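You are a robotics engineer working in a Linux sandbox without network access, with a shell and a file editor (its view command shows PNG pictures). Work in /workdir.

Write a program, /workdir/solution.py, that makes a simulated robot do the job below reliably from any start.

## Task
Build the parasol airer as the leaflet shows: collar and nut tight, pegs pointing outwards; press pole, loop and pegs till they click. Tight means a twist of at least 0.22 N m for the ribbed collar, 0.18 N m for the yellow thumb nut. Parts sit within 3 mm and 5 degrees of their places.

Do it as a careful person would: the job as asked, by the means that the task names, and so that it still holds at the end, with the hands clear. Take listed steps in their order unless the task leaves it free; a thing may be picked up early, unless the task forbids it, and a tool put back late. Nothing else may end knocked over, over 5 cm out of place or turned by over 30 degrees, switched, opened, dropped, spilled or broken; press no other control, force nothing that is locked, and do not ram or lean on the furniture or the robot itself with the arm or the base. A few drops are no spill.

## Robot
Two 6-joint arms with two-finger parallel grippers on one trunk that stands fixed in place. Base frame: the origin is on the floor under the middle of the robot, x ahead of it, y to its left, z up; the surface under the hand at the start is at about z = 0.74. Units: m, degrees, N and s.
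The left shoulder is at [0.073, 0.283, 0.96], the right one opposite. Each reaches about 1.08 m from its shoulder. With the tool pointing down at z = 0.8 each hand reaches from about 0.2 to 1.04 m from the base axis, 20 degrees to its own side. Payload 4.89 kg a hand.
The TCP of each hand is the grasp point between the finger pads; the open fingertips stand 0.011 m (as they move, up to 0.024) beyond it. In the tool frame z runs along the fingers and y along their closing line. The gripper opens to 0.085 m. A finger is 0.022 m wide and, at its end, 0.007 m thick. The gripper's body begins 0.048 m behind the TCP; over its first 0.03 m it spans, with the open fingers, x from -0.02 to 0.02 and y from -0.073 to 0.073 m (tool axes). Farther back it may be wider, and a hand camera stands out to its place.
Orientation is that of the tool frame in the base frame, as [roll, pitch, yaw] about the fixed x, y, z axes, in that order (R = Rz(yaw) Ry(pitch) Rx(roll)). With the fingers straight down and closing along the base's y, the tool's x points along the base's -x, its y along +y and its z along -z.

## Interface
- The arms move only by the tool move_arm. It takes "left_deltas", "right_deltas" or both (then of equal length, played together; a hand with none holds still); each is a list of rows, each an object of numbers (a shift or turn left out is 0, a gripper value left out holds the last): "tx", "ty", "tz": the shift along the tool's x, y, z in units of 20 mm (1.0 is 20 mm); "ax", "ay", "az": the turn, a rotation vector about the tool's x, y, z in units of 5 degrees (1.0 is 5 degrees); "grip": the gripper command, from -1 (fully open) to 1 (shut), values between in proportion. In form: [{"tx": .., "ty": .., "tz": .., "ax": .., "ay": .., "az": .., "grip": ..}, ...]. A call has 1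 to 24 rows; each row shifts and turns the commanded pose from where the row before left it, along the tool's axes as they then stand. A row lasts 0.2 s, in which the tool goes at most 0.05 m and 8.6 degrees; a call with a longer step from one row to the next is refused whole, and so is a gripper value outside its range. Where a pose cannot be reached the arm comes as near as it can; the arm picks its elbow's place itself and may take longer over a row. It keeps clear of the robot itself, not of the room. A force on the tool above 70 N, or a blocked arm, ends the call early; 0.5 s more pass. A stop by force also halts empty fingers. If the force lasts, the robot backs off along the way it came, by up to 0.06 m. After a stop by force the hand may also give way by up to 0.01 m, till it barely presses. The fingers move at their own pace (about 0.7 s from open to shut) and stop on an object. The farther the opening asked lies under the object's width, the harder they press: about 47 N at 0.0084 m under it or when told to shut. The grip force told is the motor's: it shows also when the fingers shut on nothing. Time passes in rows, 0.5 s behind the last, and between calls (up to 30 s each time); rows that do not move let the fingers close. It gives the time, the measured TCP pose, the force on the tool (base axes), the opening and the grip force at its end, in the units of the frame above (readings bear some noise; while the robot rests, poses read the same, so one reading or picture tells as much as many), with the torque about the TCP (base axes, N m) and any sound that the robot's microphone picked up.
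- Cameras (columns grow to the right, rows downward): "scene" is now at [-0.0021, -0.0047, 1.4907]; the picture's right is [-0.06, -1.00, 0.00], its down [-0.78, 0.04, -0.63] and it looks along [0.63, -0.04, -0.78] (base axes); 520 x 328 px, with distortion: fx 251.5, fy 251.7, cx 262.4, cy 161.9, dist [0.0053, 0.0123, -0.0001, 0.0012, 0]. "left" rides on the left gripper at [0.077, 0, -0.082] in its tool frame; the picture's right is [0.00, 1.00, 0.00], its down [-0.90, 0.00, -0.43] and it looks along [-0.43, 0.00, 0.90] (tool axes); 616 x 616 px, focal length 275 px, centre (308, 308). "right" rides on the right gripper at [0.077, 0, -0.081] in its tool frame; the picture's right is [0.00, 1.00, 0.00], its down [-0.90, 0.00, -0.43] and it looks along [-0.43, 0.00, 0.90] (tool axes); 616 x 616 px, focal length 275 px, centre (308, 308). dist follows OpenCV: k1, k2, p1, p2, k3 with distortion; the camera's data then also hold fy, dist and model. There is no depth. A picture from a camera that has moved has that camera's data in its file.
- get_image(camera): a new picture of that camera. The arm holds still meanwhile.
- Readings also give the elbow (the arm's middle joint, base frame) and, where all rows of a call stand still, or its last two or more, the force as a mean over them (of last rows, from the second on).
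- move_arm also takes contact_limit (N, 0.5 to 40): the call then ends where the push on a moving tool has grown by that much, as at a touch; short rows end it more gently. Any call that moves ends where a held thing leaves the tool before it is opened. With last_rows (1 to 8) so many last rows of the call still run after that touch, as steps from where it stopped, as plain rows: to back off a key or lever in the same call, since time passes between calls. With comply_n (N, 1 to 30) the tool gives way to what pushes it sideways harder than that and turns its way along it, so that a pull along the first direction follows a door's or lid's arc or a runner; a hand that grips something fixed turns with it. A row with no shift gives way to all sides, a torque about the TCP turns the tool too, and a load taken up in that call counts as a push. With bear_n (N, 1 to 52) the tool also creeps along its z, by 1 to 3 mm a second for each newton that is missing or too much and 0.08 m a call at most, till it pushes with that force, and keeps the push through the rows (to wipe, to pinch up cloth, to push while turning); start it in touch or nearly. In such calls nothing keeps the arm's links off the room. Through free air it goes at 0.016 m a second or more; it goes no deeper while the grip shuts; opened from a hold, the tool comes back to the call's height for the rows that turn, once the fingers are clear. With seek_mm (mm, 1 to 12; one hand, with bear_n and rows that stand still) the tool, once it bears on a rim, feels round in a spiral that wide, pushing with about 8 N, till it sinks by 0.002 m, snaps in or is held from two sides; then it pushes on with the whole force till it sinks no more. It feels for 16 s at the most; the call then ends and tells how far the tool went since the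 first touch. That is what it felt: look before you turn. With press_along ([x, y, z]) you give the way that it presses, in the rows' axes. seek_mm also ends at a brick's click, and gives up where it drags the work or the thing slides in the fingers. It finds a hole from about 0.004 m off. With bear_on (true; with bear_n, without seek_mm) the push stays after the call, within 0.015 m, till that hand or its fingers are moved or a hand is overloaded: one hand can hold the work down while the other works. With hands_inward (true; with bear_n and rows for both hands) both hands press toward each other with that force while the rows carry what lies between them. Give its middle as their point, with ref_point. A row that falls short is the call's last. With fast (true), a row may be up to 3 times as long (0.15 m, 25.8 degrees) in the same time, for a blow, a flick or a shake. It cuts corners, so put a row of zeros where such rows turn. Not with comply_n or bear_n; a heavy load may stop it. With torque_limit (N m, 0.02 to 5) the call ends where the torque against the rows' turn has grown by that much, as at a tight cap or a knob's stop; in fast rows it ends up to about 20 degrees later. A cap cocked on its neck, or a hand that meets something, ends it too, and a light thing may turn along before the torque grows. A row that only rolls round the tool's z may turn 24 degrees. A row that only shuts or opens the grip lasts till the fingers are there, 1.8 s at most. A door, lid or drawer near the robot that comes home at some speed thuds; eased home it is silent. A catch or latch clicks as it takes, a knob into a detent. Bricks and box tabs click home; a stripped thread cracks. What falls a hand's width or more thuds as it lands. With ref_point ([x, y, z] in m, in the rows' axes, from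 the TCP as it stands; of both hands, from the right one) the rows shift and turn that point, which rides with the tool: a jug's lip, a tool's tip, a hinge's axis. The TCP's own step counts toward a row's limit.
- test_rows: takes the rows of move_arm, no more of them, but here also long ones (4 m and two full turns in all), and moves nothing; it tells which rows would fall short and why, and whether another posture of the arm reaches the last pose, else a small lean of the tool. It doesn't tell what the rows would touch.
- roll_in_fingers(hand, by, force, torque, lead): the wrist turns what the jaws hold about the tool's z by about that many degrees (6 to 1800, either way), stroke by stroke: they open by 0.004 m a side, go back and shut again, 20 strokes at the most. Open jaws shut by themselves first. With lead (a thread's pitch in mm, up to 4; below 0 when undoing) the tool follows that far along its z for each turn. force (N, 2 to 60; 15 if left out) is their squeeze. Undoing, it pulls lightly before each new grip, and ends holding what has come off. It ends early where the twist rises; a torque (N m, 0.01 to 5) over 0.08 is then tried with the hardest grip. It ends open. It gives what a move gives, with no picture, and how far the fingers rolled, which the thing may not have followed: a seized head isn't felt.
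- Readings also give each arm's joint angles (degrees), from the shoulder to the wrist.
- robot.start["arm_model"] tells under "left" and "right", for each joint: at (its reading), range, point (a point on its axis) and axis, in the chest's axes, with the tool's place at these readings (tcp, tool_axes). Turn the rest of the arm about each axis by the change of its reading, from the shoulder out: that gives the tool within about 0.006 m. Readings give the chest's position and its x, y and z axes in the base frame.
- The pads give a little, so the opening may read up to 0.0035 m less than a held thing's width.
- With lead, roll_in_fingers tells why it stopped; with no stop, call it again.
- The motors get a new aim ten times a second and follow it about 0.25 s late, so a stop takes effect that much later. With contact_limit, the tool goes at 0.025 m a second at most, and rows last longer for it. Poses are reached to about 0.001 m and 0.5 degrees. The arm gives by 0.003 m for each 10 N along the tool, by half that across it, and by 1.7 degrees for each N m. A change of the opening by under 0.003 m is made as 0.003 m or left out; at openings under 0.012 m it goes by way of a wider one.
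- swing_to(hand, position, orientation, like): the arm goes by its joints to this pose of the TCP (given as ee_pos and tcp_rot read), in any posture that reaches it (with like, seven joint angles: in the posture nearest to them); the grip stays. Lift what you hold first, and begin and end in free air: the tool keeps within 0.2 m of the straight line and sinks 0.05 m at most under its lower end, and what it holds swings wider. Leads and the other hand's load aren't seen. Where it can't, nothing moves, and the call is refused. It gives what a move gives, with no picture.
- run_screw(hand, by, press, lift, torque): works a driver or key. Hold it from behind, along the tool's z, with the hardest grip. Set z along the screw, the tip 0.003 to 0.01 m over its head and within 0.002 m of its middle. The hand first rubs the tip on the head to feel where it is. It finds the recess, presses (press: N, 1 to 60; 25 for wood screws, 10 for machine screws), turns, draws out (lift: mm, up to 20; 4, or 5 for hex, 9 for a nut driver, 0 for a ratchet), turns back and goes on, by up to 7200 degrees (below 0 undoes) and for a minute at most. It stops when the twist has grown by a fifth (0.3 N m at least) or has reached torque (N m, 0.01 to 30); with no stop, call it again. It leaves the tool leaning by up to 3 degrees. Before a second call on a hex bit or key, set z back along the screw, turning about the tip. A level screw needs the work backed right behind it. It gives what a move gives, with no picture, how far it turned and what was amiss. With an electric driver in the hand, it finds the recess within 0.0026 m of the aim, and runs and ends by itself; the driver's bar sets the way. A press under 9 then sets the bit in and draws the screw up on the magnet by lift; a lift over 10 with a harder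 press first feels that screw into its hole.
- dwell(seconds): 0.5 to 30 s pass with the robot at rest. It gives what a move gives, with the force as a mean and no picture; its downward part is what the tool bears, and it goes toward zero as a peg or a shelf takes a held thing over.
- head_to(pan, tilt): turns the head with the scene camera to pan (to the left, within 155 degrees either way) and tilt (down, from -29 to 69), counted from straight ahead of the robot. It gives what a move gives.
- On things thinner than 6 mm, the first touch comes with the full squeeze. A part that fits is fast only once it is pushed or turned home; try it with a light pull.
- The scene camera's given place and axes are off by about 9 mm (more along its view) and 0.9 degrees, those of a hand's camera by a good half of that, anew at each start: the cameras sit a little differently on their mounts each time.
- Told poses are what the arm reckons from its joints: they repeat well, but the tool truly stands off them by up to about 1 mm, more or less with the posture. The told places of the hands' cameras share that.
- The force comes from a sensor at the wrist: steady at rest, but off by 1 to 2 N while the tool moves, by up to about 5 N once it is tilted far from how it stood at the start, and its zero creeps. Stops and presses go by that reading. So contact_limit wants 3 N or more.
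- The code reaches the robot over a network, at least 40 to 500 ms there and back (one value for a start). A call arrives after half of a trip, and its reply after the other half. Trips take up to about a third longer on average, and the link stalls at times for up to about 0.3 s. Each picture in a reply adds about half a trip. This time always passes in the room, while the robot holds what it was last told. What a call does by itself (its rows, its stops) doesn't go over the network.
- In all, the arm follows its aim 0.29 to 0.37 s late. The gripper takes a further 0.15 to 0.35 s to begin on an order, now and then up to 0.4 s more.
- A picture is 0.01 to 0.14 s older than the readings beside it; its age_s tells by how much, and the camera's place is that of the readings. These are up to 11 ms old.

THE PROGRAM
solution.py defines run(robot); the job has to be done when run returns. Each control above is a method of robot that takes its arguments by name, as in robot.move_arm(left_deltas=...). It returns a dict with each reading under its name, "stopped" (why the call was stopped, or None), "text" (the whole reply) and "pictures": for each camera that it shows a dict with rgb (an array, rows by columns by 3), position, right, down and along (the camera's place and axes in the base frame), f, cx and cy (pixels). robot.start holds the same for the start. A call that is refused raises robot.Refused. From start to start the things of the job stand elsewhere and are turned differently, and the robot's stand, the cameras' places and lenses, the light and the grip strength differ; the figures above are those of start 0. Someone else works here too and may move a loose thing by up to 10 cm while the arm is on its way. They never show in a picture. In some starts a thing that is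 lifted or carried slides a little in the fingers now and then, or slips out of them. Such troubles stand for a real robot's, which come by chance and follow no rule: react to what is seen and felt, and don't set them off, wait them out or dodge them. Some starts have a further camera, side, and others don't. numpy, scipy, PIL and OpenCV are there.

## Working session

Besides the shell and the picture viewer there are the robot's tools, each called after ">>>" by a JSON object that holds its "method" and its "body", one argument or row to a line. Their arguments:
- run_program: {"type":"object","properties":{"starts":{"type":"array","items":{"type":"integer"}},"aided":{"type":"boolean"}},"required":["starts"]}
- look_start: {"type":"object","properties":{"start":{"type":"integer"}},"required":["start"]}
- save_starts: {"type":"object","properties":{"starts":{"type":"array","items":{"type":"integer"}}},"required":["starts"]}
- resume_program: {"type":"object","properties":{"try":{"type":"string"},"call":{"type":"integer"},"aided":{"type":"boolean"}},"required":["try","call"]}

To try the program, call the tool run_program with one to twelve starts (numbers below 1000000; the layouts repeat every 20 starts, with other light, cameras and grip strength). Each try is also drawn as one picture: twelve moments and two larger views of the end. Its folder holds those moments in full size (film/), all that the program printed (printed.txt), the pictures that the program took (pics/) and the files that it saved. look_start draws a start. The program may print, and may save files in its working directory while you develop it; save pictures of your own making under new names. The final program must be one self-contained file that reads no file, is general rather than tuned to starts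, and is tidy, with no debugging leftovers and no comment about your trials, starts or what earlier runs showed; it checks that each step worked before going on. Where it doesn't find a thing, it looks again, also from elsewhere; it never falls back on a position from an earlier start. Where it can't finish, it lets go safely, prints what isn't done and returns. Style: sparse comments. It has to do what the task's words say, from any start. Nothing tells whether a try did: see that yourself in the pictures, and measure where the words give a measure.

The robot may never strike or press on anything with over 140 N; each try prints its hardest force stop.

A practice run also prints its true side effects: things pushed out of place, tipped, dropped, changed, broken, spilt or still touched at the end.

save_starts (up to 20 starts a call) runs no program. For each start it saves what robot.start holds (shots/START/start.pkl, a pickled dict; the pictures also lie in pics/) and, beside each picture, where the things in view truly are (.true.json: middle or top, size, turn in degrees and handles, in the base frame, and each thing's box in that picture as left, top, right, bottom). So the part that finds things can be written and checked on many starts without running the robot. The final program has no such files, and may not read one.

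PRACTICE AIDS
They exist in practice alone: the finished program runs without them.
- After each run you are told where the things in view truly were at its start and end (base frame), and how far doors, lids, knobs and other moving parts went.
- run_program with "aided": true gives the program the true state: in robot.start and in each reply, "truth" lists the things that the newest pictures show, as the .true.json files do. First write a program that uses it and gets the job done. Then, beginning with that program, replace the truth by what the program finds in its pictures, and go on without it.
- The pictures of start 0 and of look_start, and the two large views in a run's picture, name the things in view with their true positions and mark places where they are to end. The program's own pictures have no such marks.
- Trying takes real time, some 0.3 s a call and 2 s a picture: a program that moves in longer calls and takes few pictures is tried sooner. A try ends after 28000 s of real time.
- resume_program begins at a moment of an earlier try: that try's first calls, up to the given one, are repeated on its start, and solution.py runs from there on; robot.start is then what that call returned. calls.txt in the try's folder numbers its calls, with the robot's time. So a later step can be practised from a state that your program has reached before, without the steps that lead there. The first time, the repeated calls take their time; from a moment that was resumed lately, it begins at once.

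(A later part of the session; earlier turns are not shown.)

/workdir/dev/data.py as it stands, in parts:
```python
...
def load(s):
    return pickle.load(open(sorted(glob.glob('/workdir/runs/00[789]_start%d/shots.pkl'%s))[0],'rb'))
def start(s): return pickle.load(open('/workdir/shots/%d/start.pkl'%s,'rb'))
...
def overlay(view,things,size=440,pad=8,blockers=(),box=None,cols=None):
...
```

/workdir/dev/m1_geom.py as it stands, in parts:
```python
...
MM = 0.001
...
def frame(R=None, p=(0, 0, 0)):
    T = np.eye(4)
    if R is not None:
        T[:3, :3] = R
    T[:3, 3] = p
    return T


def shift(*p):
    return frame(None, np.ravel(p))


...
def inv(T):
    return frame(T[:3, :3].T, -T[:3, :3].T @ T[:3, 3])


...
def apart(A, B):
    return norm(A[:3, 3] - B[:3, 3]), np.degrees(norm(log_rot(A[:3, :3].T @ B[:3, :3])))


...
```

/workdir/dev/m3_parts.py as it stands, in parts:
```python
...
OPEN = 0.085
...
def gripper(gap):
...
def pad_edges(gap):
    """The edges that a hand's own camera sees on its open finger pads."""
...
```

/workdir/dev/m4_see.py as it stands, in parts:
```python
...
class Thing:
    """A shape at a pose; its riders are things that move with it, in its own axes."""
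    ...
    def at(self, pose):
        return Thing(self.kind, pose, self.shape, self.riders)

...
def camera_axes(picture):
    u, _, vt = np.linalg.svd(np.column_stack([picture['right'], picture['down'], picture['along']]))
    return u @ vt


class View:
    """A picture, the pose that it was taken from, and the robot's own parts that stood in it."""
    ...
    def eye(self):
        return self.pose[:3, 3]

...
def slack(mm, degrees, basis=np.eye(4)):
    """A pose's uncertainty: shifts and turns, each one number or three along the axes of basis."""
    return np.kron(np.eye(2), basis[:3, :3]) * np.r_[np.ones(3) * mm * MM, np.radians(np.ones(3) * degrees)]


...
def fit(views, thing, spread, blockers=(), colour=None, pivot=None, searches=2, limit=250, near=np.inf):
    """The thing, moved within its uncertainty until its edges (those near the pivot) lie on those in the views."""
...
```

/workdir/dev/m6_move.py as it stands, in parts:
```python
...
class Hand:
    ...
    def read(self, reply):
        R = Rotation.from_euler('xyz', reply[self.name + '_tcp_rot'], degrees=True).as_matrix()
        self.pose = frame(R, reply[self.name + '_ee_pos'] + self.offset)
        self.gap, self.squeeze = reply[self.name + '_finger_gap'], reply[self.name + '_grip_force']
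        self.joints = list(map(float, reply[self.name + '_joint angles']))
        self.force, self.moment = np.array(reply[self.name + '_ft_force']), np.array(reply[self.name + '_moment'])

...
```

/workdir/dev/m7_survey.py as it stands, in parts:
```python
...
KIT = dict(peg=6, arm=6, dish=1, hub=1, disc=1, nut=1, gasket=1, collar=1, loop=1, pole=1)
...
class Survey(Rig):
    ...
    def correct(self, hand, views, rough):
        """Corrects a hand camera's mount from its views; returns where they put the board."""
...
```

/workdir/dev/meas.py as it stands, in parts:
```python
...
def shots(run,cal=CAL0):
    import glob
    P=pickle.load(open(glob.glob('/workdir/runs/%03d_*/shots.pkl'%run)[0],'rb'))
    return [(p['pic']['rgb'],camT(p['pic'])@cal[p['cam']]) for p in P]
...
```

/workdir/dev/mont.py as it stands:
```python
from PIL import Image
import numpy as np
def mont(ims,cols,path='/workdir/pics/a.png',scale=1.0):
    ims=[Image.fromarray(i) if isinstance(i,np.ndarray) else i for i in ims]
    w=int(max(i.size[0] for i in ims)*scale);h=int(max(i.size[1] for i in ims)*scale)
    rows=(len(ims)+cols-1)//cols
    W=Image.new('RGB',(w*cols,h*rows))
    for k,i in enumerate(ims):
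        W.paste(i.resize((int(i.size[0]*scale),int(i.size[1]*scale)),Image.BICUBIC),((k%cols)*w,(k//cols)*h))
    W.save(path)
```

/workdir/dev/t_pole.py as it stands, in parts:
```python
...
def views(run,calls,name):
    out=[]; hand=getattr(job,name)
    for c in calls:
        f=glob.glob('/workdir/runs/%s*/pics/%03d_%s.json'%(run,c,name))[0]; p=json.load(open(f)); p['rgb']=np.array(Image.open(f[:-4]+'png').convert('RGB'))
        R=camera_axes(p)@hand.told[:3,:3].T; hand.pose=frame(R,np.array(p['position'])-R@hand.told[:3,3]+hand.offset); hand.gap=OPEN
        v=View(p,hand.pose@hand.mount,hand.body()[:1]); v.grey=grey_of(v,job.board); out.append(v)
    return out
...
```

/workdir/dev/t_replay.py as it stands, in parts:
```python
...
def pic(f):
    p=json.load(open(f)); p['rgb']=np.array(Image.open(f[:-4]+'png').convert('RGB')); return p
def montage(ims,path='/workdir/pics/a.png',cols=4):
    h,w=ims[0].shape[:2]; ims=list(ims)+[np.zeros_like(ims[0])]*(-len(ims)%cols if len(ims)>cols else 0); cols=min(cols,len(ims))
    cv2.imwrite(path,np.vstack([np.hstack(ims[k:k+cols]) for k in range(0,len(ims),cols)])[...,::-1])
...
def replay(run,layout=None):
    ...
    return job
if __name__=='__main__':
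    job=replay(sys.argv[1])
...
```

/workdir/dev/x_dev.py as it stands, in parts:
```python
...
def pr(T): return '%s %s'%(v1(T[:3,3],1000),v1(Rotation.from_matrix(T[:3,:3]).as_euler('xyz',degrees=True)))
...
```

>>> {"method": "run_program", "body": {
  "starts": [100,102,105,111,116,128]
}}

```text
start 100: the program ran to its end; ended at 1489 s after 659 calls; force stops 0; side effects: none; picture: runs/051_start100/film.png
truly, at the start (base frame, m): drip dish middle [0.67, -0.335, 0.758], turned -90.0 degrees; dish gasket middle [0.535, -0.385, 0.761], turned -90.0 degrees; slotted hub middle [0.617, -0.216, 0.76], turned 10.0 degrees; airer arm middle [0.675, 0.322, 0.77], turned 0.0 degrees; airer arm middle [0.666, 0.29, 0.755], turned 88.0 degrees; airer arm middle [0.585, 0.235, 0.755], turned 93.0 degrees; airer arm middle [0.744, 0.22, 0.76], turned -1.0 degrees; airer arm middle [0.675, 0.174, 0.77], turned 0.0 degrees; airer arm middle [0.675, 0.137, 0.77], turned 0.0 degrees; clamp disc middle [0.467, -0.29, 0.761], turned -90.0 degrees; ribbed collar middle [0.54, -0.295, 0.757], turned -90.0 degrees; six-sided pole middle [0.47, -0.043, 0.769], turned 98.0 degrees; clip-on peg middle [0.465, 0.168, 0.756], turned 138.0 degrees; clip-on peg middle [0.472, 0.284, 0.756], turned -77.0 degrees; clip-on peg middle [0.453, 0.224, 0.756], turned 163.0 degrees; clip-on peg middle [0.527, 0.21, 0.795], turned -180.0 degrees
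truly, at the end (base frame, m): drip dish middle [0.635, -0.04, 0.776], turned -89.0 degrees; dish gasket middle [0.636, -0.04, 0.772], turned -88.0 degrees; slotted hub middle [0.635, -0.04, 0.914], turned 30.0 degrees; airer arm middle [0.7, -0.002, 0.927], turned 30.0 degrees; airer arm middle [0.636, 0.035, 0.927], turned 89.0 degrees; airer arm middle [0.57, -0.003, 0.927], turned 150.0 degrees; airer arm middle [0.571, -0.078, 0.927], turned -149.0 degrees; airer arm middle [0.635, -0.115, 0.927], turned -90.0 degrees; airer arm middle [0.699, -0.078, 0.927], turned -31.0 degrees; clamp disc middle [0.636, -0.039, 0.941], turned -101.0 degrees; ribbed collar middle [0.636, -0.04, 0.783], turned -105.0 degrees; six-sided pole middle [0.636, -0.04, 0.87], turned -29.0 degrees; clip-on peg middle [0.515, -0.107, 0.911], turned -150.0 degrees; clip-on peg middle [0.756, 0.025, 0.911], turned 30.0 degrees; clip-on peg middle [0.641, 0.097, 0.911], turned 90.0 degrees; clip-on peg middle [0.751, -0.114, 0.911], turned -32.0 degrees

start 102: the program ran to its end; ended at 1640 s after 723 calls; force stops 0; side effects: none; picture: runs/051_start102/film.png
truly, at the start (base frame, m): drip dish middle [0.62, -0.235, 0.758], turned -90.0 degrees; dish gasket middle [0.485, -0.285, 0.761], turned -90.0 degrees; slotted hub middle [0.617, -0.097, 0.76], turned -35.0 degrees; airer arm middle [0.625, 0.422, 0.77], turned 0.0 degrees; airer arm middle [0.625, 0.385, 0.77], turned 0.0 degrees; airer arm middle [0.625, 0.348, 0.77], turned 0.0 degrees; airer arm middle [0.625, 0.311, 0.77], turned 0.0 degrees; airer arm middle [0.625, 0.274, 0.77], turned 0.0 degrees; airer arm middle [0.625, 0.237, 0.77], turned 0.0 degrees; clamp disc middle [0.417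, -0.19, 0.761], turned -90.0 degrees; ribbed collar middle [0.49, -0.195, 0.757], turned -90.0 degrees; six-sided pole middle [0.42, 0.057, 0.769], turned 98.0 degrees; clip-on peg middle [0.385, 0.406, 0.754], turned 134.0 degrees; clip-on peg middle [0.384, 0.286, 0.754], turned 92.0 degrees; clip-on peg middle [0.543, 0.357, 0.756], turned -167.0 degrees; clip-on peg middle [0.453, 0.295, 0.756], turned -5.0 degrees
truly, at the end (base frame, m): drip dish middle [0.589, 0.062, 0.776], turned -102.0 degrees; dish gasket middle [0.59, 0.061, 0.772], turned -95.0 degrees; slotted hub middle [0.589, 0.061, 0.914], turned -34.0 degrees; airer arm middle [0.584, -0.014, 0.927], turned -94.0 degrees; airer arm middle [0.523, 0.027, 0.927], turned -153.0 degrees; airer arm middle [0.527, 0.103, 0.927], turned 145.0 degrees; airer arm middle [0.651, 0.019, 0.927], turned -34.0 degrees; airer arm middle [0.656, 0.094, 0.927], turned 26.0 degrees; airer arm middle [0.595, 0.135, 0.927], turned 85.0 degrees; clamp disc middle [0.589, 0.06, 0.941], turned -116.0 degrees; ribbed collar middle [0.59, 0.061, 0.783], turned -102.0 degrees; six-sided pole middle [0.59, 0.061, 0.87], turned 27.0 degrees; clip-on peg middle [0.464, 0.003, 0.911], turned -153.0 degrees; clip-on peg middle [0.7, -0.02, 0.911], turned -32.0 degrees; clip-on peg middle [0.604, 0.197, 0.911], turned 88.0 degrees; clip-on peg middle [0.478, 0.142, 0.911], turned 146.0 degrees
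Hitch: the hub is not where it was

start 105: the program ran to its end; ended at 1931 s after 702 calls; force stops 0; side effects: none; picture: runs/051_start105/film.png
truly, at the start (base frame, m): drip dish middle [0.898, -0.45, 0.758], turned -168.0 degrees; dish gasket middle [0.685, -0.485, 0.761], turned -90.0 degrees; slotted hub middle [0.625, -0.305, 0.76], turned -90.0 degrees; airer arm middle [0.606, 0.14, 0.755], turned -44.0 degrees; airer arm middle [0.857, 0.198, 0.77], turned -8.0 degrees; airer arm middle [0.825, 0.148, 0.77], turned 0.0 degrees; airer arm middle [0.825, 0.111, 0.77], turned 0.0 degrees; airer arm middle [0.825, 0.074, 0.77], turned 0.0 degrees; airer arm middle [0.825, 0.037, 0.77], turned 0.0 degrees; clamp disc middle [0.617, -0.39, 0.761], turned -90.0 degrees; ribbed collar middle [0.808, -0.267, 0.757], turned -158.0 degrees; six-sided pole middle [0.62, -0.143, 0.769], turned 98.0 degrees; clip-on peg middle [0.624, 0.198, 0.756], turned -98.0 degrees; clip-on peg middle [0.677, 0.186, 0.795], turned -180.0 degrees; clip-on peg middle [0.677, 0.148, 0.795], turned -180.0 degrees; clip-on peg middle [0.663, 0.078, 0.754], turned 118.0 degrees
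truly, at the end (base frame, m): drip dish middle [0.805, -0.165, 0.776], turned -176.0 degrees; dish gasket middle [0.806, -0.166, 0.772], turned -92.0 degrees; slotted hub middle [0.805, -0.167, 0.914], turned -93.0 degrees; airer arm middle [0.872, -0.133, 0.927], turned 27.0 degrees; airer arm middle [0.742, -0.126, 0.927], turned 147.0 degrees; airer arm middle [0.738, -0.201, 0.927], turned -153.0 degrees; airer arm middle [0.809, -0.092, 0.927], turned 87.0 degrees; airer arm middle [0.867, -0.207, 0.927], turned -33.0 degrees; airer arm middle [0.801, -0.241, 0.927], turned -93.0 degrees; clamp disc middle [0.805, -0.166, 0.941], turned -103.0 degrees; ribbed collar middle [0.805, -0.166, 0.783], turned -171.0 degrees; six-sided pole middle [0.805, -0.166, 0.87], turned -32.0 degrees; clip-on peg middle [0.816, -0.03, 0.911], turned 88.0 degrees; clip-on peg middle [0.681, -0.225, 0.911], turned -152.0 degrees; clip-on peg middle [0.793, -0.303, 0.911], turned -93.0 degrees; clip-on peg middle [0.93, -0.108, 0.911], turned 27.0 degrees
Hitch: the arm slipped in the fingers
Hitch: the peg is not held as it was

start 111: the program ran to its end; ended at 1242 s after 566 calls; force stops 0; side effects: none; picture: runs/051_start111/film.png
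truly, at the start (base frame, m): drip dish middle [0.782, -0.306, 0.758], turned -82.0 degrees; dish gasket middle [0.635, -0.335, 0.761], turned -90.0 degrees; slotted hub middle [0.762, -0.125, 0.76], turned -99.0 degrees; airer arm middle [0.798, 0.365, 0.77], turned 69.0 degrees; airer arm middle [0.684, 0.292, 0.761], turned -99.0 degrees; airer arm middle [0.558, 0.36, 0.755], turned -82.0 degrees; airer arm middle [0.775, 0.261, 0.77], turned 0.0 degrees; airer arm middle [0.775, 0.224, 0.77], turned 0.0 degrees; airer arm middle [0.876, 0.183, 0.746], turned -96.0 degrees; clamp disc middle [0.567, -0.24, 0.761], turned -90.0 degrees; ribbed collar middle [0.64, -0.245, 0.757], turned -90.0 degrees; six-sided pole middle [0.57, 0.007, 0.769], turned 98.0 degrees; clip-on peg middle [0.608, 0.385, 0.756], turned -85.0 degrees; clip-on peg middle [0.684, 0.418, 0.752], turned 72.0 degrees; clip-on peg middle [0.627, 0.298, 0.795], turned -180.0 degrees; clip-on peg middle [0.627, 0.26, 0.795], turned -180.0 degrees
truly, at the end (base frame, m): drip dish middle [0.736, 0.009, 0.776], turned -81.0 degrees; dish gasket middle [0.739, -0.029, 0.787], turned -104.0 degrees; slotted hub middle [0.762, -0.125, 0.76], turned -99.0 degrees; airer arm middle [0.798, 0.365, 0.77], turned 69.0 degrees; airer arm middle [0.684, 0.292, 0.761], turned -99.0 degrees; airer arm middle [0.558, 0.36, 0.755], turned -82.0 degrees; airer arm middle [0.775, 0.261, 0.77], turned 0.0 degrees; airer arm middle [0.775, 0.224, 0.77], turned 0.0 degrees; airer arm middle [0.876, 0.183, 0.746], turned -96.0 degrees; clamp disc middle [0.567, -0.24, 0.761], turned -90.0 degrees; ribbed collar middle [0.64, -0.245, 0.757], turned -90.0 degrees; six-sided pole middle [0.57, 0.007, 0.769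], turned 97.0 degrees; clip-on peg middle [0.608, 0.385, 0.756], turned -85.0 degrees; clip-on peg middle [0.684, 0.418, 0.752], turned 72.0 degrees; clip-on peg middle [0.627, 0.298, 0.795], turned -180.0 degrees; clip-on peg middle [0.627, 0.26, 0.795], turned -180.0 degrees
Hitch: the gasket does not go onto its place
Hitch: the gasket is not where it was
Hitch: the gasket is not where it was
Hitch: the gasket is not held as it was
Hitch: the gasket is not held as it was
Hitch: the gasket is not held as it was
Hitch: the gasket is not held as it was
Hitch: the gasket does not go onto its place
Hitch: the gasket is not held as it was
Hitch: the gasket is not held as it was
Hitch: the gasket is not held as it was
Hitch: the gasket is not held as it was
Not done: gasket (1 of 1)
Not done: collar (1 of 1)
Not done: pole (1 of 1)
Not done: hub (1 of 1)
Not done: arm (6 of 6)
Not done: disc (1 of 1)
Not done: nut (1 of 1)
Not done: loop (1 of 1)
Not done: peg (6 of 6)

start 116: the program ran to its end; ended at 1946 s after 656 calls; force stops 0; side effects: none; picture: runs/051_start116/film.png
truly, at the start (base frame, m): drip dish middle [0.67, -0.285, 0.758], turned -90.0 degrees; dish gasket middle [0.535, -0.335, 0.761], turned -90.0 degrees; slotted hub middle [0.475, -0.155, 0.76], turned -90.0 degrees; airer arm middle [0.696, 0.381, 0.754], turned 70.0 degrees; airer arm middle [0.581, 0.232, 0.761], turned -95.0 degrees; airer arm middle [0.675, 0.298, 0.77], turned 0.0 degrees; airer arm middle [0.675, 0.261, 0.77], turned 0.0 degrees; airer arm middle [0.425, 0.183, 0.753], turned 81.0 degrees; airer arm middle [0.642, 0.169, 0.755], turned 15.0 degrees; clamp disc middle [0.467, -0.24, 0.761], turned -90.0 degrees; ribbed collar middle [0.54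, -0.245, 0.757], turned -90.0 degrees; six-sided pole middle [0.47, 0.007, 0.769], turned 96.0 degrees; clip-on peg middle [0.581, 0.38, 0.756], turned -8.0 degrees; clip-on peg middle [0.527, 0.336, 0.795], turned -180.0 degrees; clip-on peg middle [0.469, 0.342, 0.756], turned 177.0 degrees; clip-on peg middle [0.482, 0.299, 0.756], turned 22.0 degrees
truly, at the end (base frame, m): drip dish middle [0.635, 0.011, 0.776], turned -90.0 degrees; dish gasket middle [0.636, 0.011, 0.772], turned -90.0 degrees; slotted hub middle [0.475, -0.155, 0.76], turned -90.0 degrees; airer arm middle [0.697, 0.381, 0.754], turned 70.0 degrees; airer arm middle [0.581, 0.232, 0.761], turned -95.0 degrees; airer arm middle [0.675, 0.298, 0.77], turned 0.0 degrees; airer arm middle [0.675, 0.261, 0.77], turned 0.0 degrees; airer arm middle [0.424, 0.183, 0.753], turned 81.0 degrees; airer arm middle [0.642, 0.169, 0.755], turned 15.0 degrees; clamp disc middle [0.467, -0.24, 0.761], turned -90.0 degrees; ribbed collar middle [0.635, 0.01, 0.783], turned -97.0 degrees; six-sided pole middle [0.47, 0.007, 0.769], turned 96.0 degrees; clip-on peg middle [0.581, 0.38, 0.756], turned -8.0 degrees; clip-on peg middle [0.527, 0.336, 0.795], turned -180.0 degrees; clip-on peg middle [0.469, 0.342, 0.756], turned 177.0 degrees; clip-on peg middle [0.482, 0.299, 0.756], turned 22.0 degrees
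Hitch: the dish is not where it was
Hitch: no pole is to be seen
Hitch: no pole is to be seen
Hitch: no pole is to be seen
Not done: pole (1 of 1)
Not done: hub (1 of 1)
Not done: arm (6 of 6)
Not done: disc (1 of 1)
Not done: nut (1 of 1)
Not done: loop (1 of 1)
Not done: peg (6 of 6)

start 128: the program ran to its end; ended at 1768 s after 742 calls; force stops 0; side effects: none; picture: runs/051_start128/film.png
truly, at the start (base frame, m): drip dish middle [0.77, -0.285, 0.758], turned -90.0 degrees; dish gasket middle [0.635, -0.335, 0.761], turned -90.0 degrees; slotted hub middle [0.616, -0.149, 0.76], turned 20.0 degrees; airer arm middle [0.775, 0.372, 0.77], turned 0.0 degrees; airer arm middle [0.775, 0.335, 0.77], turned 0.0 degrees; airer arm middle [0.552, 0.281, 0.755], turned -79.0 degrees; airer arm middle [0.671, 0.365, 0.758], turned 88.0 degrees; airer arm middle [0.775, 0.224, 0.77], turned 0.0 degrees; airer arm middle [0.759, 0.107, 0.755], turned 1.0 degrees; clamp disc middle [0.567, -0.24, 0.761], turned -90.0 degrees; ribbed collar middle [0.64, -0.245, 0.757], turned -90.0 degrees; six-sided pole middle [0.57, 0.007, 0.769], turned 97.0 degrees; clip-on peg middle [0.825, 0.288, 0.761], turned 1.0 degrees; clip-on peg middle [0.602, 0.328, 0.754], turned -7.0 degrees; clip-on peg middle [0.763, 0.281, 0.756], turned -164.0 degrees; clip-on peg middle [0.688, 0.261, 0.756], turned -173.0 degrees
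truly, at the end (base frame, m): drip dish middle [0.733, 0.011, 0.776], turned -98.0 degrees; dish gasket middle [0.734, 0.011, 0.772], turned -101.0 degrees; slotted hub middle [0.733, 0.01, 0.914], turned 18.0 degrees; airer arm middle [0.718, -0.063, 0.927], turned -102.0 degrees; airer arm middle [0.663, -0.014, 0.927], turned -161.0 degrees; airer arm middle [0.749, 0.083, 0.927], turned 78.0 degrees; airer arm middle [0.678, 0.06, 0.927], turned 137.0 degrees; airer arm middle [0.804, 0.034, 0.927], turned 18.0 degrees; airer arm middle [0.788, -0.041, 0.927], turned -43.0 degrees; clamp disc middle [0.734, 0.011, 0.941], turned -106.0 degrees; ribbed collar middle [0.734, 0.01, 0.783], turned -113.0 degrees; six-sided pole middle [0.734, 0.01, 0.87], turned -39.0 degrees; clip-on peg middle [0.602, -0.03, 0.911], turned -161.0 degrees; clip-on peg middle [0.635, 0.106, 0.912], turned 137.0 degrees; clip-on peg middle [0.766, 0.144, 0.911], turned 78.0 degrees; clip-on peg middle [0.865, 0.049, 0.91], turned 18.0 degrees
Hitch: the peg is not held out as it should be
```

```bash
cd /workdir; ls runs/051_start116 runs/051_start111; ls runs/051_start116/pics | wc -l
```

```text
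runs/051_start111:
calls.txt
film
film.png
pics
printed.txt
solution.py

runs/051_start116:
calls.txt
film
film.png
pics
printed.txt
solution.py
572
```

>>> {"method": "save_starts", "body": {
  "starts": [111,116,105]
}}

```text
shots/111: start.pkl, pics/000_scene.true.json, pics/000_right.true.json, pics/000_left.true.json
shots/116: start.pkl, pics/000_scene.true.json, pics/000_right.true.json, pics/000_left.true.json
shots/105: start.pkl, pics/000_scene.true.json, pics/000_right.true.json, pics/000_left.true.json
```

```bash
cd /workdir/dev; mkdir -p ../keep; cp -r ../runs/051_start116 ../runs/051_start111 ../keep/ 2>/dev/null; du -sh ../keep; time python3 t_replay.py 051_start116
```

```text
263M	../keep
peg (-151.9 268.0 21.0) (81.0 0.2 22.5) 0.30
peg (-126.5 167.6 20.3) (79.7 -1.6 161.0) 0.27
arm (-49.9 280.3 8.8) (-6.5 9.6 -95.9) 0.39
arm (-13.4 294.0 19.3) (1.2 0.5 -0.4) 0.32
arm (-47.7 287.7 21.7) (-0.6 9.3 -95.9) 0.34
arm (-46.8 150.0 -0.8) (75.9 -1.4 14.4) 0.31
arm (53.5 324.7 2.7) (-91.0 -0.4 69.6) 0.29
dish (35.0 -294.6 0.0) (0.0 -0.0 142.5) 0.57
hub (-159.6 -164.8 0.0) (0.0 0.0 90.4) 0.52
disc (-167.4 -249.6 7.5) (-0.0 0.0 0.0) 0.52
nut (-195.0 -366.0 0.0) (-0.0 -0.0 -111.6) 0.46
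gasket (-99.4 -344.2 10.0) (-0.0 0.0 -0.0) 0.50
collar (-94.7 -254.5 0.0) (-0.0 0.0 33.9) 0.55
loop (6.2 -132.6 12.1) (99.9 1.8 36.8) 0.69
pole (-163.4 99.9 21.4) (90.5 -28.3 -0.6) 0.33
racked (-163.4 99.9 21.3) (90.5 -28.5 -0.6) 0.3288038695499512 0.3843169998213102 1480.5862300942463
real	0m39.836s
user	0m38.733s
sys	0m0.571s
```

```bash
cd /workdir/dev; cat > t.py <<'E'
exec(open('t_replay.py').read().split("if __name__")[0])
oc=Survey.correct; ims=[]
def c(self,hand,views,rough):
    pads = Thing('pads', np.eye(4), pad_edges(hand.gap))
    mean = dict(views[0].picture, rgb=np.uint8(np.mean([v.rgb for v in views], 0)))
    mount=hand.mount; view = View(mean, mount)
    tries=[fit([view], pads.at(shift(7 * MM * mount[:3, :3] @ k)), slack((4, 4, 5), 0.01, mount), searches=3) for k in itertools.product(range(-2, 3), range(-2, 3), range(-3, 4))]
    tries.sort(key=lambda t:-t.support); kept=[]
    for t in tries:
        if all(apart(t.pose,k.pose)[0]>.002 for k in kept) and len(kept)<4: kept.append(t); print('  pads',pr(inv(mount)@inv(t.pose)@mount),'%.2f'%t.support)
    r=oc(self,hand,views,rough); print(hand.name,pr(rough),pr(r),pr(inv(hand.told)@hand.mount))
    print('  support',['%.2f'%fit(views,Thing(k,r),slack(.01,.001)).support for k in('foot','racks','board')])
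    ims.append(overlay(View(mean,hand.mount),[pads],size=560,box=(308,420,200)))
    ims.append(overlay(views[0],[Thing(k,r) for k in('foot','racks','board')],size=560,box=(308,308,308)))
    return r
Survey.correct=c
KIT.clear()
replay(sys.argv[1])
montage(ims,cols=2)
E
python3 t.py 051_start116
```

```text
  pads (-4.2 -1.4 5.4) (-0.0 -0.0 -0.0) 0.68
  pads (-4.3 -0.6 3.5) (-0.0 -0.0 -0.0) 0.67
  pads (-4.4 4.6 -7.3) (-0.0 -0.0 -0.0) 0.44
  pads (-6.4 0.6 9.3) (-0.0 -0.0 -0.0) 0.42
left (640.0 -5.0 749.0) (0.0 0.0 0.0) (637.9 8.9 746.5) (0.0 0.0 1.6) (-6.1 -0.6 4.6) (0.3 0.5 -0.8)
  support ['0.20', '0.26', '0.21']
  pads (-3.5 2.5 -5.4) (-0.0 -0.0 -0.0) 0.73
  pads (-3.5 5.7 -12.1) (-0.0 -0.0 0.0) 0.47
  pads (-2.4 2.0 -8.9) (0.0 -0.0 -0.0) 0.42
  pads (-5.8 3.6 0.9) (0.0 -0.0 0.0) 0.37
right (640.0 -5.0 749.0) (0.0 0.0 0.0) (635.4 9.7 748.5) (0.0 -0.0 0.1) (-3.0 2.4 -5.4) (-0.1 -0.3 -0.3)
  support ['0.45', '0.32', '0.49']
```

View /workdir/pics/a.png

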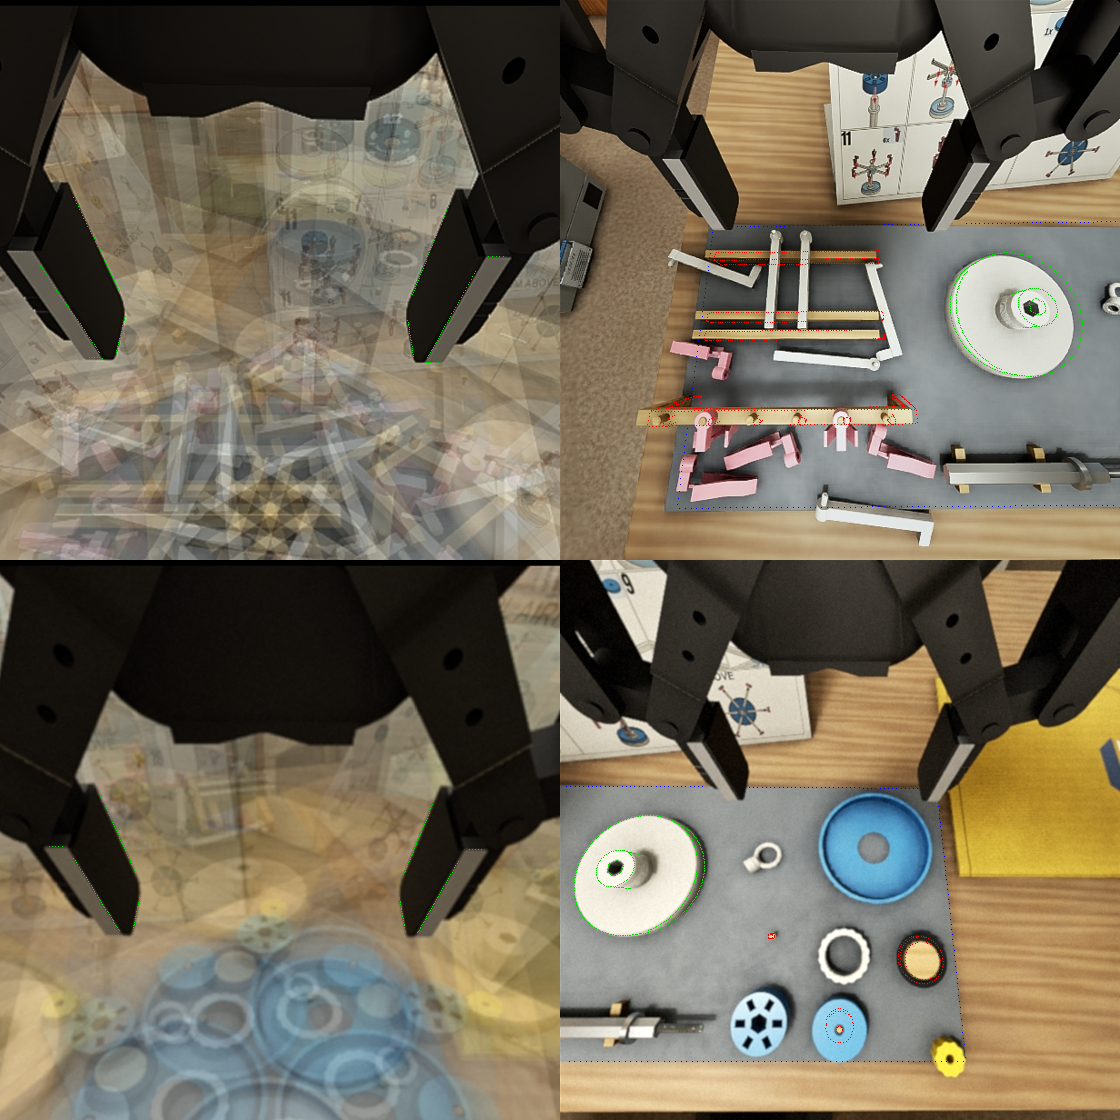

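```bash
cd /workdir; ls -la runs/00[789]_*/shots.pkl | awk '{print $5,$9}' | head -20; cat dev/data.py; ls runs/051_start100/pics | wc -l; for s in 100 102 105 128; do mkdir -p keep/051_start$s/pics; cp runs/051_start$s/pics/0[012]* keep/051_start$s/pics/; done
```

```text
13696489 runs/007_start1/shots.pkl
13696489 runs/007_start2/shots.pkl
13696489 runs/007_start3/shots.pkl
13696489 runs/007_start8/shots.pkl
13696489 runs/008_start10/shots.pkl
13696489 runs/008_start11/shots.pkl
13696489 runs/008_start12/shots.pkl
13696489 runs/008_start13/shots.pkl
13696489 runs/008_start14/shots.pkl
13696489 runs/008_start15/shots.pkl
13696489 runs/008_start16/shots.pkl
13696489 runs/008_start4/shots.pkl
13696489 runs/008_start5/shots.pkl
13696489 runs/008_start6/shots.pkl
13696489 runs/008_start7/shots.pkl
13696489 runs/008_start9/shots.pkl
import os; os.environ['OMP_NUM_THREADS']='1'; os.environ['OPENBLAS_NUM_THREADS']='1'
import pickle,glob,sys,time
from m4_see import *
from mont import mont
np.set_printoptions(precision=2,suppress=True,linewidth=170)
def load(s):
    return pickle.load(open(sorted(glob.glob('/workdir/runs/00[789]_start%d/shots.pkl'%s))[0],'rb'))
def start(s): return pickle.load(open('/workdir/shots/%d/start.pkl'%s,'rb'))
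def toolT(S,h): return frame(Rotation.from_euler('xyz',S[h+'_tcp_rot'],degrees=True).as_matrix(),S[h+'_ee_pos'])
def survey(s,recal=False,verbose=False):
    P=load(s); S=start(s); V={}; cache='/workdir/dev/cal_%d.pkl'%s
    cal=pickle.load(open(cache,'rb')) if os.path.exists(cache) and not recal else {}
    O=P[0]['origin']
    for h in ('left','right'):
        pic=S['pictures'][h]; told=inv(toolT(S,h))@frame(camera_axes(pic),pic['position'])
        Q=[p for p in P if p['cam']==h]
        tools=[frame(camera_axes(p['pic'])@told[:3,:3].T,p[h][:3,3]) for p in Q]
        mk=lambda M:[View(p['pic'],T@M,[Thing('gripper',p[k],gripper(p['gaps'][k])) for k in ('left','right')]) for p,T in zip(Q,tools)]
        if h not in cal:
            mean=dict(pic,rgb=np.uint8(np.mean([p['pic']['rgb'] for p in Q],0))); pads=Thing('pads',np.eye(4),pad_edges(np.mean([p['gaps'][h] for p in Q])))
            M=place_on_fingers(mean,told,pads); own=View(mean,M)
            change,move=calibrate(mk(M),own,pads,[Thing(k,shift(O)) for k in ('foot','racks','board')])
            M=M@change; sup=fit([own],pads,slack(.001,.001),searches=0).support
            cal[h]=(M,move,sup,inv(told)@M)
        V[h]=mk(cal[h][0])
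        for v in V[h]: v.pose=inv(cal[h][1])@v.pose; v.grey=grey_of(v,Thing('board',shift(O)))
    pickle.dump(cal,open(cache,'wb'))
    truth={}
    for p in P:
        for t in p['truth'] or []: truth[(t['name'],tuple(np.round(t['centre'],3)))]=t
    return V,P[0]['origin'],list(truth.values()),cal
def overlay(view,things,size=440,pad=8,blockers=(),box=None,cols=None):
    pts=[]
    for t in things:
        eye=apply(inv(t.pose),view.eye); P,_,_=t.shape.contour(eye); P=apply(t.pose,P[~t.shape.hides(P,eye)])
        P=P[view.shows(P,blockers)]; pts.append(view.project(P))
    A=np.vstack(pts)
    if box is None:
        if not len(A): return np.zeros((size,size,3),np.uint8)
        c=(A.min(0)+A.max(0))/2; r=(A.max(0)-A.min(0)).max()/2+pad
    else: c,r=np.array(box[:2]),box[2]
    k=size/(2*r)
    im=cv2.warpAffine(view.rgb,np.array([[k,0,size/2-k*c[0]],[0,k,size/2-k*c[1]]]),(size,size),flags=cv2.INTER_CUBIC)
    for i,uv in enumerate(pts):
        for p in (uv-c)*k+size/2: cv2.circle(im,(int(round(p[0])),int(round(p[1]))),1 if k>2.5 else 0,(cols or [(0,200,0),(255,0,0),(0,0,255),(200,0,200),(0,160,160),(0,0,0)])[i%len(cols or [0]*6)],-1)
    return np.ascontiguousarray(im[::-1,::-1])
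312
```

```bash
cd /workdir/dev; cat > t_calset.py <<'E'
# dataset of surveys for calibration tests -> /workdir/keep/cal/*.pkl
exec(open('t_replay.py').read().split("if __name__")[0])
os.makedirs('/workdir/keep/cal',exist_ok=True)
def toolT(S,h): return frame(Rotation.from_euler('xyz',S[h+'_tcp_rot'],degrees=True).as_matrix(),S[h+'_ee_pos'])
st0=pickle.load(open('/workdir/shots/108/start.pkl','rb'))
for f in glob.glob('/workdir/runs/00[789]_*/shots.pkl'):
    s=int(f.split('start')[1].split('/')[0]); P=pickle.load(open(f,'rb')); S=pickle.load(open('/workdir/shots/%d/start.pkl'%s,'rb'))
    for h in('left','right'):
        told=Hand(S,h).told; Q=[p for p in P if p['cam']==h]
        tools=[frame(camera_axes(p['pic'])@told[:3,:3].T,p[h][:3,3]) for p in Q]
        pickle.dump(dict(pics=[p['pic'] for p in Q],tools=tools,told=told,origin=P[0]['origin'],hand=h),open('/workdir/keep/cal/%d_%s.pkl'%(s,h),'wb'))
for s,o in {100:(.635,-.04),102:(.585,.06),105:(.785,-.14),111:(.735,.01),116:(.635,.01),128:(.735,.01)}.items():
    for h in('left','right'):
        told=Hand(st0,h).told; ps=[pic(f) for f in sorted(glob.glob('/workdir/keep/051_start%d/pics/*_%s.json'%(s,h)))[1:7]]
        tools=[frame(R,np.array(p['position'])-R@told[:3,3]) for p in ps for R in [camera_axes(p)@told[:3,:3].T]]
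        pickle.dump(dict(pics=ps,tools=tools,told=told,origin=np.array([*o,.749]),hand=h),open('/workdir/keep/cal/%d_%s.pkl'%(s,h),'wb'))
E
python3 t_calset.py; ls ../keep/cal | wc -l
cat > t_cal2.py <<'E'
exec(open('t_replay.py').read().split("if __name__")[0])
class H: gap=OPEN
def setup(name,mount=None):
    D=pickle.load(open('/workdir/keep/cal/%s.pkl'%name,'rb')); hand=H(); hand.told=hand.mount=D['told'] if mount is None else mount
    views=[]
    for p,T in zip(D['pics'],D['tools']):
        v=View(p,T@hand.mount,[Thing('hand',T,gripper(OPEN))]); v.picture=p; views.append(v)
    return D,hand,views
def supports(views,r):
    T=[Thing(k,r) for k in('foot','racks','board')]
    return [fit(views,t,slack(.01,.001),[o for o in T if o is not t],searches=0) for t in T]
NAMES=sorted(os.path.basename(f)[:-4] for f in glob.glob('/workdir/keep/cal/*_*t.pkl'))
if __name__=='__main__':
    ref={}
    for name in NAMES:
        D,hand,views=setup(name); t0=time.time()
        r=Survey.correct(None,hand,views,shift(D['origin'])); dt=time.time()-t0
        print(name,pr(shift(-D['origin'])@r),pr(inv(hand.told)@hand.mount),['%.2f'%t.support for t in supports(views,r)],'%.1fs'%dt,flush=True); ref[name]=(hand.mount,r)
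    pickle.dump(ref,open('/workdir/keep/cal/ref.pkl','wb'))
E
python3 t_cal2.py
```

```text
44
100_left (-2.1 2.0 -2.9) (-0.0 -0.0 -0.4) (0.0 5.3 -11.3) (0.3 -0.8 0.8) ['0.43', '0.52', '0.40'] 3.4s
100_right (-0.2 -0.8 -0.8) (0.0 0.0 -0.0) (-0.5 -2.6 -0.8) (0.3 -0.1 0.2) ['0.53', '0.39', '0.58'] 3.1s
102_left (-1.1 1.5 -0.0) (-0.0 -0.0 -0.3) (-4.5 -3.4 3.1) (0.3 -0.2 0.3) ['0.42', '0.53', '0.52'] 3.3s
102_right (0.4 -0.8 -1.1) (0.0 -0.0 -0.1) (1.0 2.8 -1.2) (-0.1 -0.1 -0.2) ['0.45', '0.29', '0.48'] 3.2s
105_left (-1.7 -0.3 -1.6) (-0.0 0.0 -0.3) (5.4 1.7 -3.9) (0.3 -0.5 0.6) ['0.45', '0.54', '0.51'] 3.2s
105_right (-0.5 -0.1 -0.8) (-0.0 0.0 0.0) (2.5 0.2 6.1) (0.3 -0.2 0.1) ['0.52', '0.35', '0.56'] 3.1s
10_left (-0.5 0.0 -0.3) (-0.0 -0.0 -0.2) (1.1 -1.4 -1.4) (0.0 -0.3 0.1) ['0.43', '0.55', '0.45'] 3.2s
10_right (0.2 -1.3 -0.6) (0.0 0.0 0.1) (0.3 -1.8 2.4) (0.3 -0.3 -0.4) ['0.45', '0.32', '0.47'] 3.1s
111_left (-1.7 3.1 -0.2) (0.0 -0.0 -0.2) (1.0 2.6 -2.7) (0.1 -0.9 -0.1) ['0.44', '0.41', '0.38'] 3.3s
111_right (1.5 -1.8 -5.0) (0.0 -0.0 0.0) (0.8 0.3 14.2) (-0.2 -0.5 0.4) ['0.34', '0.32', '0.35'] 3.1s
116_left (1.1 6.8 -1.3) (0.0 -0.0 0.4) (-3.2 0.0 4.9) (-0.0 -0.1 -0.5) ['0.29', '0.32', '0.24'] 3.2s
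116_right (0.5 -0.4 -0.3) (0.0 -0.0 0.1) (-2.5 2.3 -5.7) (-0.1 -0.4 -0.3) ['0.44', '0.31', '0.49'] 3.1s
11_left (0.4 0.6 0.5) (-0.0 -0.0 0.0) (-0.8 -8.2 -3.7) (0.2 0.6 -0.3) ['0.50', '0.61', '0.58'] 3.3s
11_right (0.4 -1.6 -0.0) (-0.0 -0.0 -0.0) (3.5 8.0 1.8) (-0.1 -0.5 0.4) ['0.56', '0.36', '0.51'] 3.1s
128_left (-2.6 0.7 -0.3) (-0.0 0.0 -0.3) (-2.9 1.6 -5.1) (-0.2 -0.2 0.2) ['0.46', '0.57', '0.51'] 3.2s
128_right (0.2 -1.5 -1.7) (0.0 0.0 -0.1) (4.5 -1.1 3.6) (-0.4 0.5 -0.5) ['0.47', '0.36', '0.46'] 3.1s
12_left (-0.6 -0.2 -0.5) (-0.0 -0.0 -0.1) (5.4 3.2 -2.7) (0.0 0.5 0.1) ['0.50', '0.67', '0.56'] 3.2s
12_right (-0.4 -0.5 -0.8) (-0.0 -0.0 0.0) (-0.1 1.0 4.2) (-0.0 -0.3 -0.1) ['0.45', '0.30', '0.46'] 3.2s
13_left (-0.3 1.3 -0.7) (0.0 -0.0 -0.0) (-1.1 3.6 1.3) (0.3 -0.8 -0.2) ['0.47', '0.59', '0.47'] 3.1s
13_right (-0.7 0.8 0.1) (0.0 0.0 0.2) (-4.2 -2.9 0.9) (0.3 0.0 -0.1) ['0.48', '0.40', '0.59'] 3.2s
14_left (0.1 0.6 -0.6) (0.0 -0.0 0.1) (-0.2 -1.8 4.6) (0.1 -0.3 -0.1) ['0.48', '0.59', '0.56'] 3.2s
14_right (-0.6 -0.4 -1.1) (-0.0 -0.0 0.2) (-4.8 5.4 13.3) (-0.2 -0.4 0.2) ['0.50', '0.32', '0.48'] 3.0s
15_left (0.3 1.2 -0.1) (0.0 -0.0 0.1) (3.2 0.3 6.1) (-0.2 -0.2 0.0) ['0.48', '0.58', '0.53'] 3.2s
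15_right (-0.7 -0.9 -0.9) (-0.0 -0.0 -0.1) (-0.4 -5.4 7.4) (-0.7 0.2 -0.1) ['0.47', '0.29', '0.44'] 3.1s
16_left (-0.4 0.7 -0.2) (0.0 -0.0 0.0) (-5.4 -1.3 5.8) (0.1 -0.6 -0.1) ['0.45', '0.62', '0.52'] 3.2s
16_right (-0.8 -0.8 -0.8) (0.0 -0.0 -0.1) (2.7 -4.8 6.2) (-0.6 0.2 0.1) ['0.55', '0.38', '0.52'] 3.1s
1_left (-0.3 -0.3 -0.2) (0.0 0.0 -0.0) (5.3 3.3 -0.5) (0.6 0.5 -0.4) ['0.41', '0.52', '0.40'] 3.3s
1_right (1.0 -1.3 -0.9) (0.0 -0.0 -0.1) (2.3 2.3 -18.0) (0.1 0.1 -0.6) ['0.50', '0.37', '0.49'] 3.2s
2_left (-0.3 -0.3 -0.6) (-0.0 -0.0 -0.1) (-2.8 -3.3 -7.7) (-0.1 0.4 0.2) ['0.44', '0.53', '0.54'] 3.3s
2_right (-0.4 0.5 -0.5) (0.0 -0.0 0.1) (-0.4 1.4 6.7) (0.0 0.1 0.0) ['0.49', '0.32', '0.56'] 3.2s
3_left (-0.5 -0.6 -0.2) (-0.0 0.0 -0.2) (3.4 -5.1 7.9) (-0.3 -0.1 0.3) ['0.46', '0.50', '0.44'] 3.1s
3_right (0.2 -2.1 -0.9) (-0.0 -0.0 -0.0) (1.5 1.2 -5.4) (-0.4 0.2 -0.1) ['0.56', '0.33', '0.51'] 3.1s
4_left (0.1 0.9 -1.2) (0.0 0.0 0.0) (-4.1 1.1 0.5) (0.3 -0.3 -0.1) ['0.47', '0.49', '0.44'] 3.3s
4_right (-0.9 -0.2 -0.8) (0.0 0.0 0.1) (-3.0 -0.1 -3.3) (0.2 0.2 -0.2) ['0.47', '0.35', '0.59'] 3.1s
5_left (-1.5 -0.0 -0.6) (0.0 0.0 -0.2) (-1.2 0.6 4.9) (0.4 0.1 -0.1) ['0.39', '0.51', '0.46'] 3.4s
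5_right (-1.1 0.0 -0.9) (0.0 0.0 0.1) (0.9 5.3 -4.0) (0.6 -0.1 -0.1) ['0.45', '0.31', '0.53'] 3.3s
6_left (-0.4 1.0 -0.9) (0.0 -0.0 -0.0) (-2.9 4.2 2.3) (-0.2 0.0 0.3) ['0.38', '0.47', '0.40'] 3.5s
6_right (-1.2 0.9 -0.6) (-0.0 0.0 0.2) (-2.5 -3.8 5.8) (0.4 0.2 0.1) ['0.49', '0.37', '0.62'] 3.6s
7_left (-0.4 0.8 -0.3) (0.0 0.0 -0.1) (-1.6 -2.6 -3.8) (-0.1 -0.5 0.5) ['0.46', '0.48', '0.45'] 3.5s
7_right (-0.9 -0.3 -1.0) (0.0 -0.0 0.1) (0.6 -2.1 -0.5) (-0.0 -0.1 -0.5) ['0.50', '0.41', '0.48'] 3.3s
8_left (0.9 3.4 -0.5) (0.0 -0.0 0.1) (-4.7 -3.5 5.2) (-0.1 -0.1 -0.7) ['0.50', '0.52', '0.47'] 3.3s
8_right (-0.1 0.5 -0.6) (0.0 -0.0 0.1) (-1.9 -3.0 -5.8) (0.0 -0.2 -0.1) ['0.52', '0.43', '0.61'] 3.1s
9_left (0.8 -0.0 0.2) (-0.0 0.0 -0.0) (0.2 -3.3 -1.2) (0.3 -0.3 0.1) ['0.50', '0.58', '0.55'] 3.2s
9_right (0.4 -1.3 -1.4) (0.0 0.0 0.0) (-1.4 -0.6 -2.3) (-0.4 0.1 -0.1) ['0.53', '0.37', '0.52'] 3.2s
```

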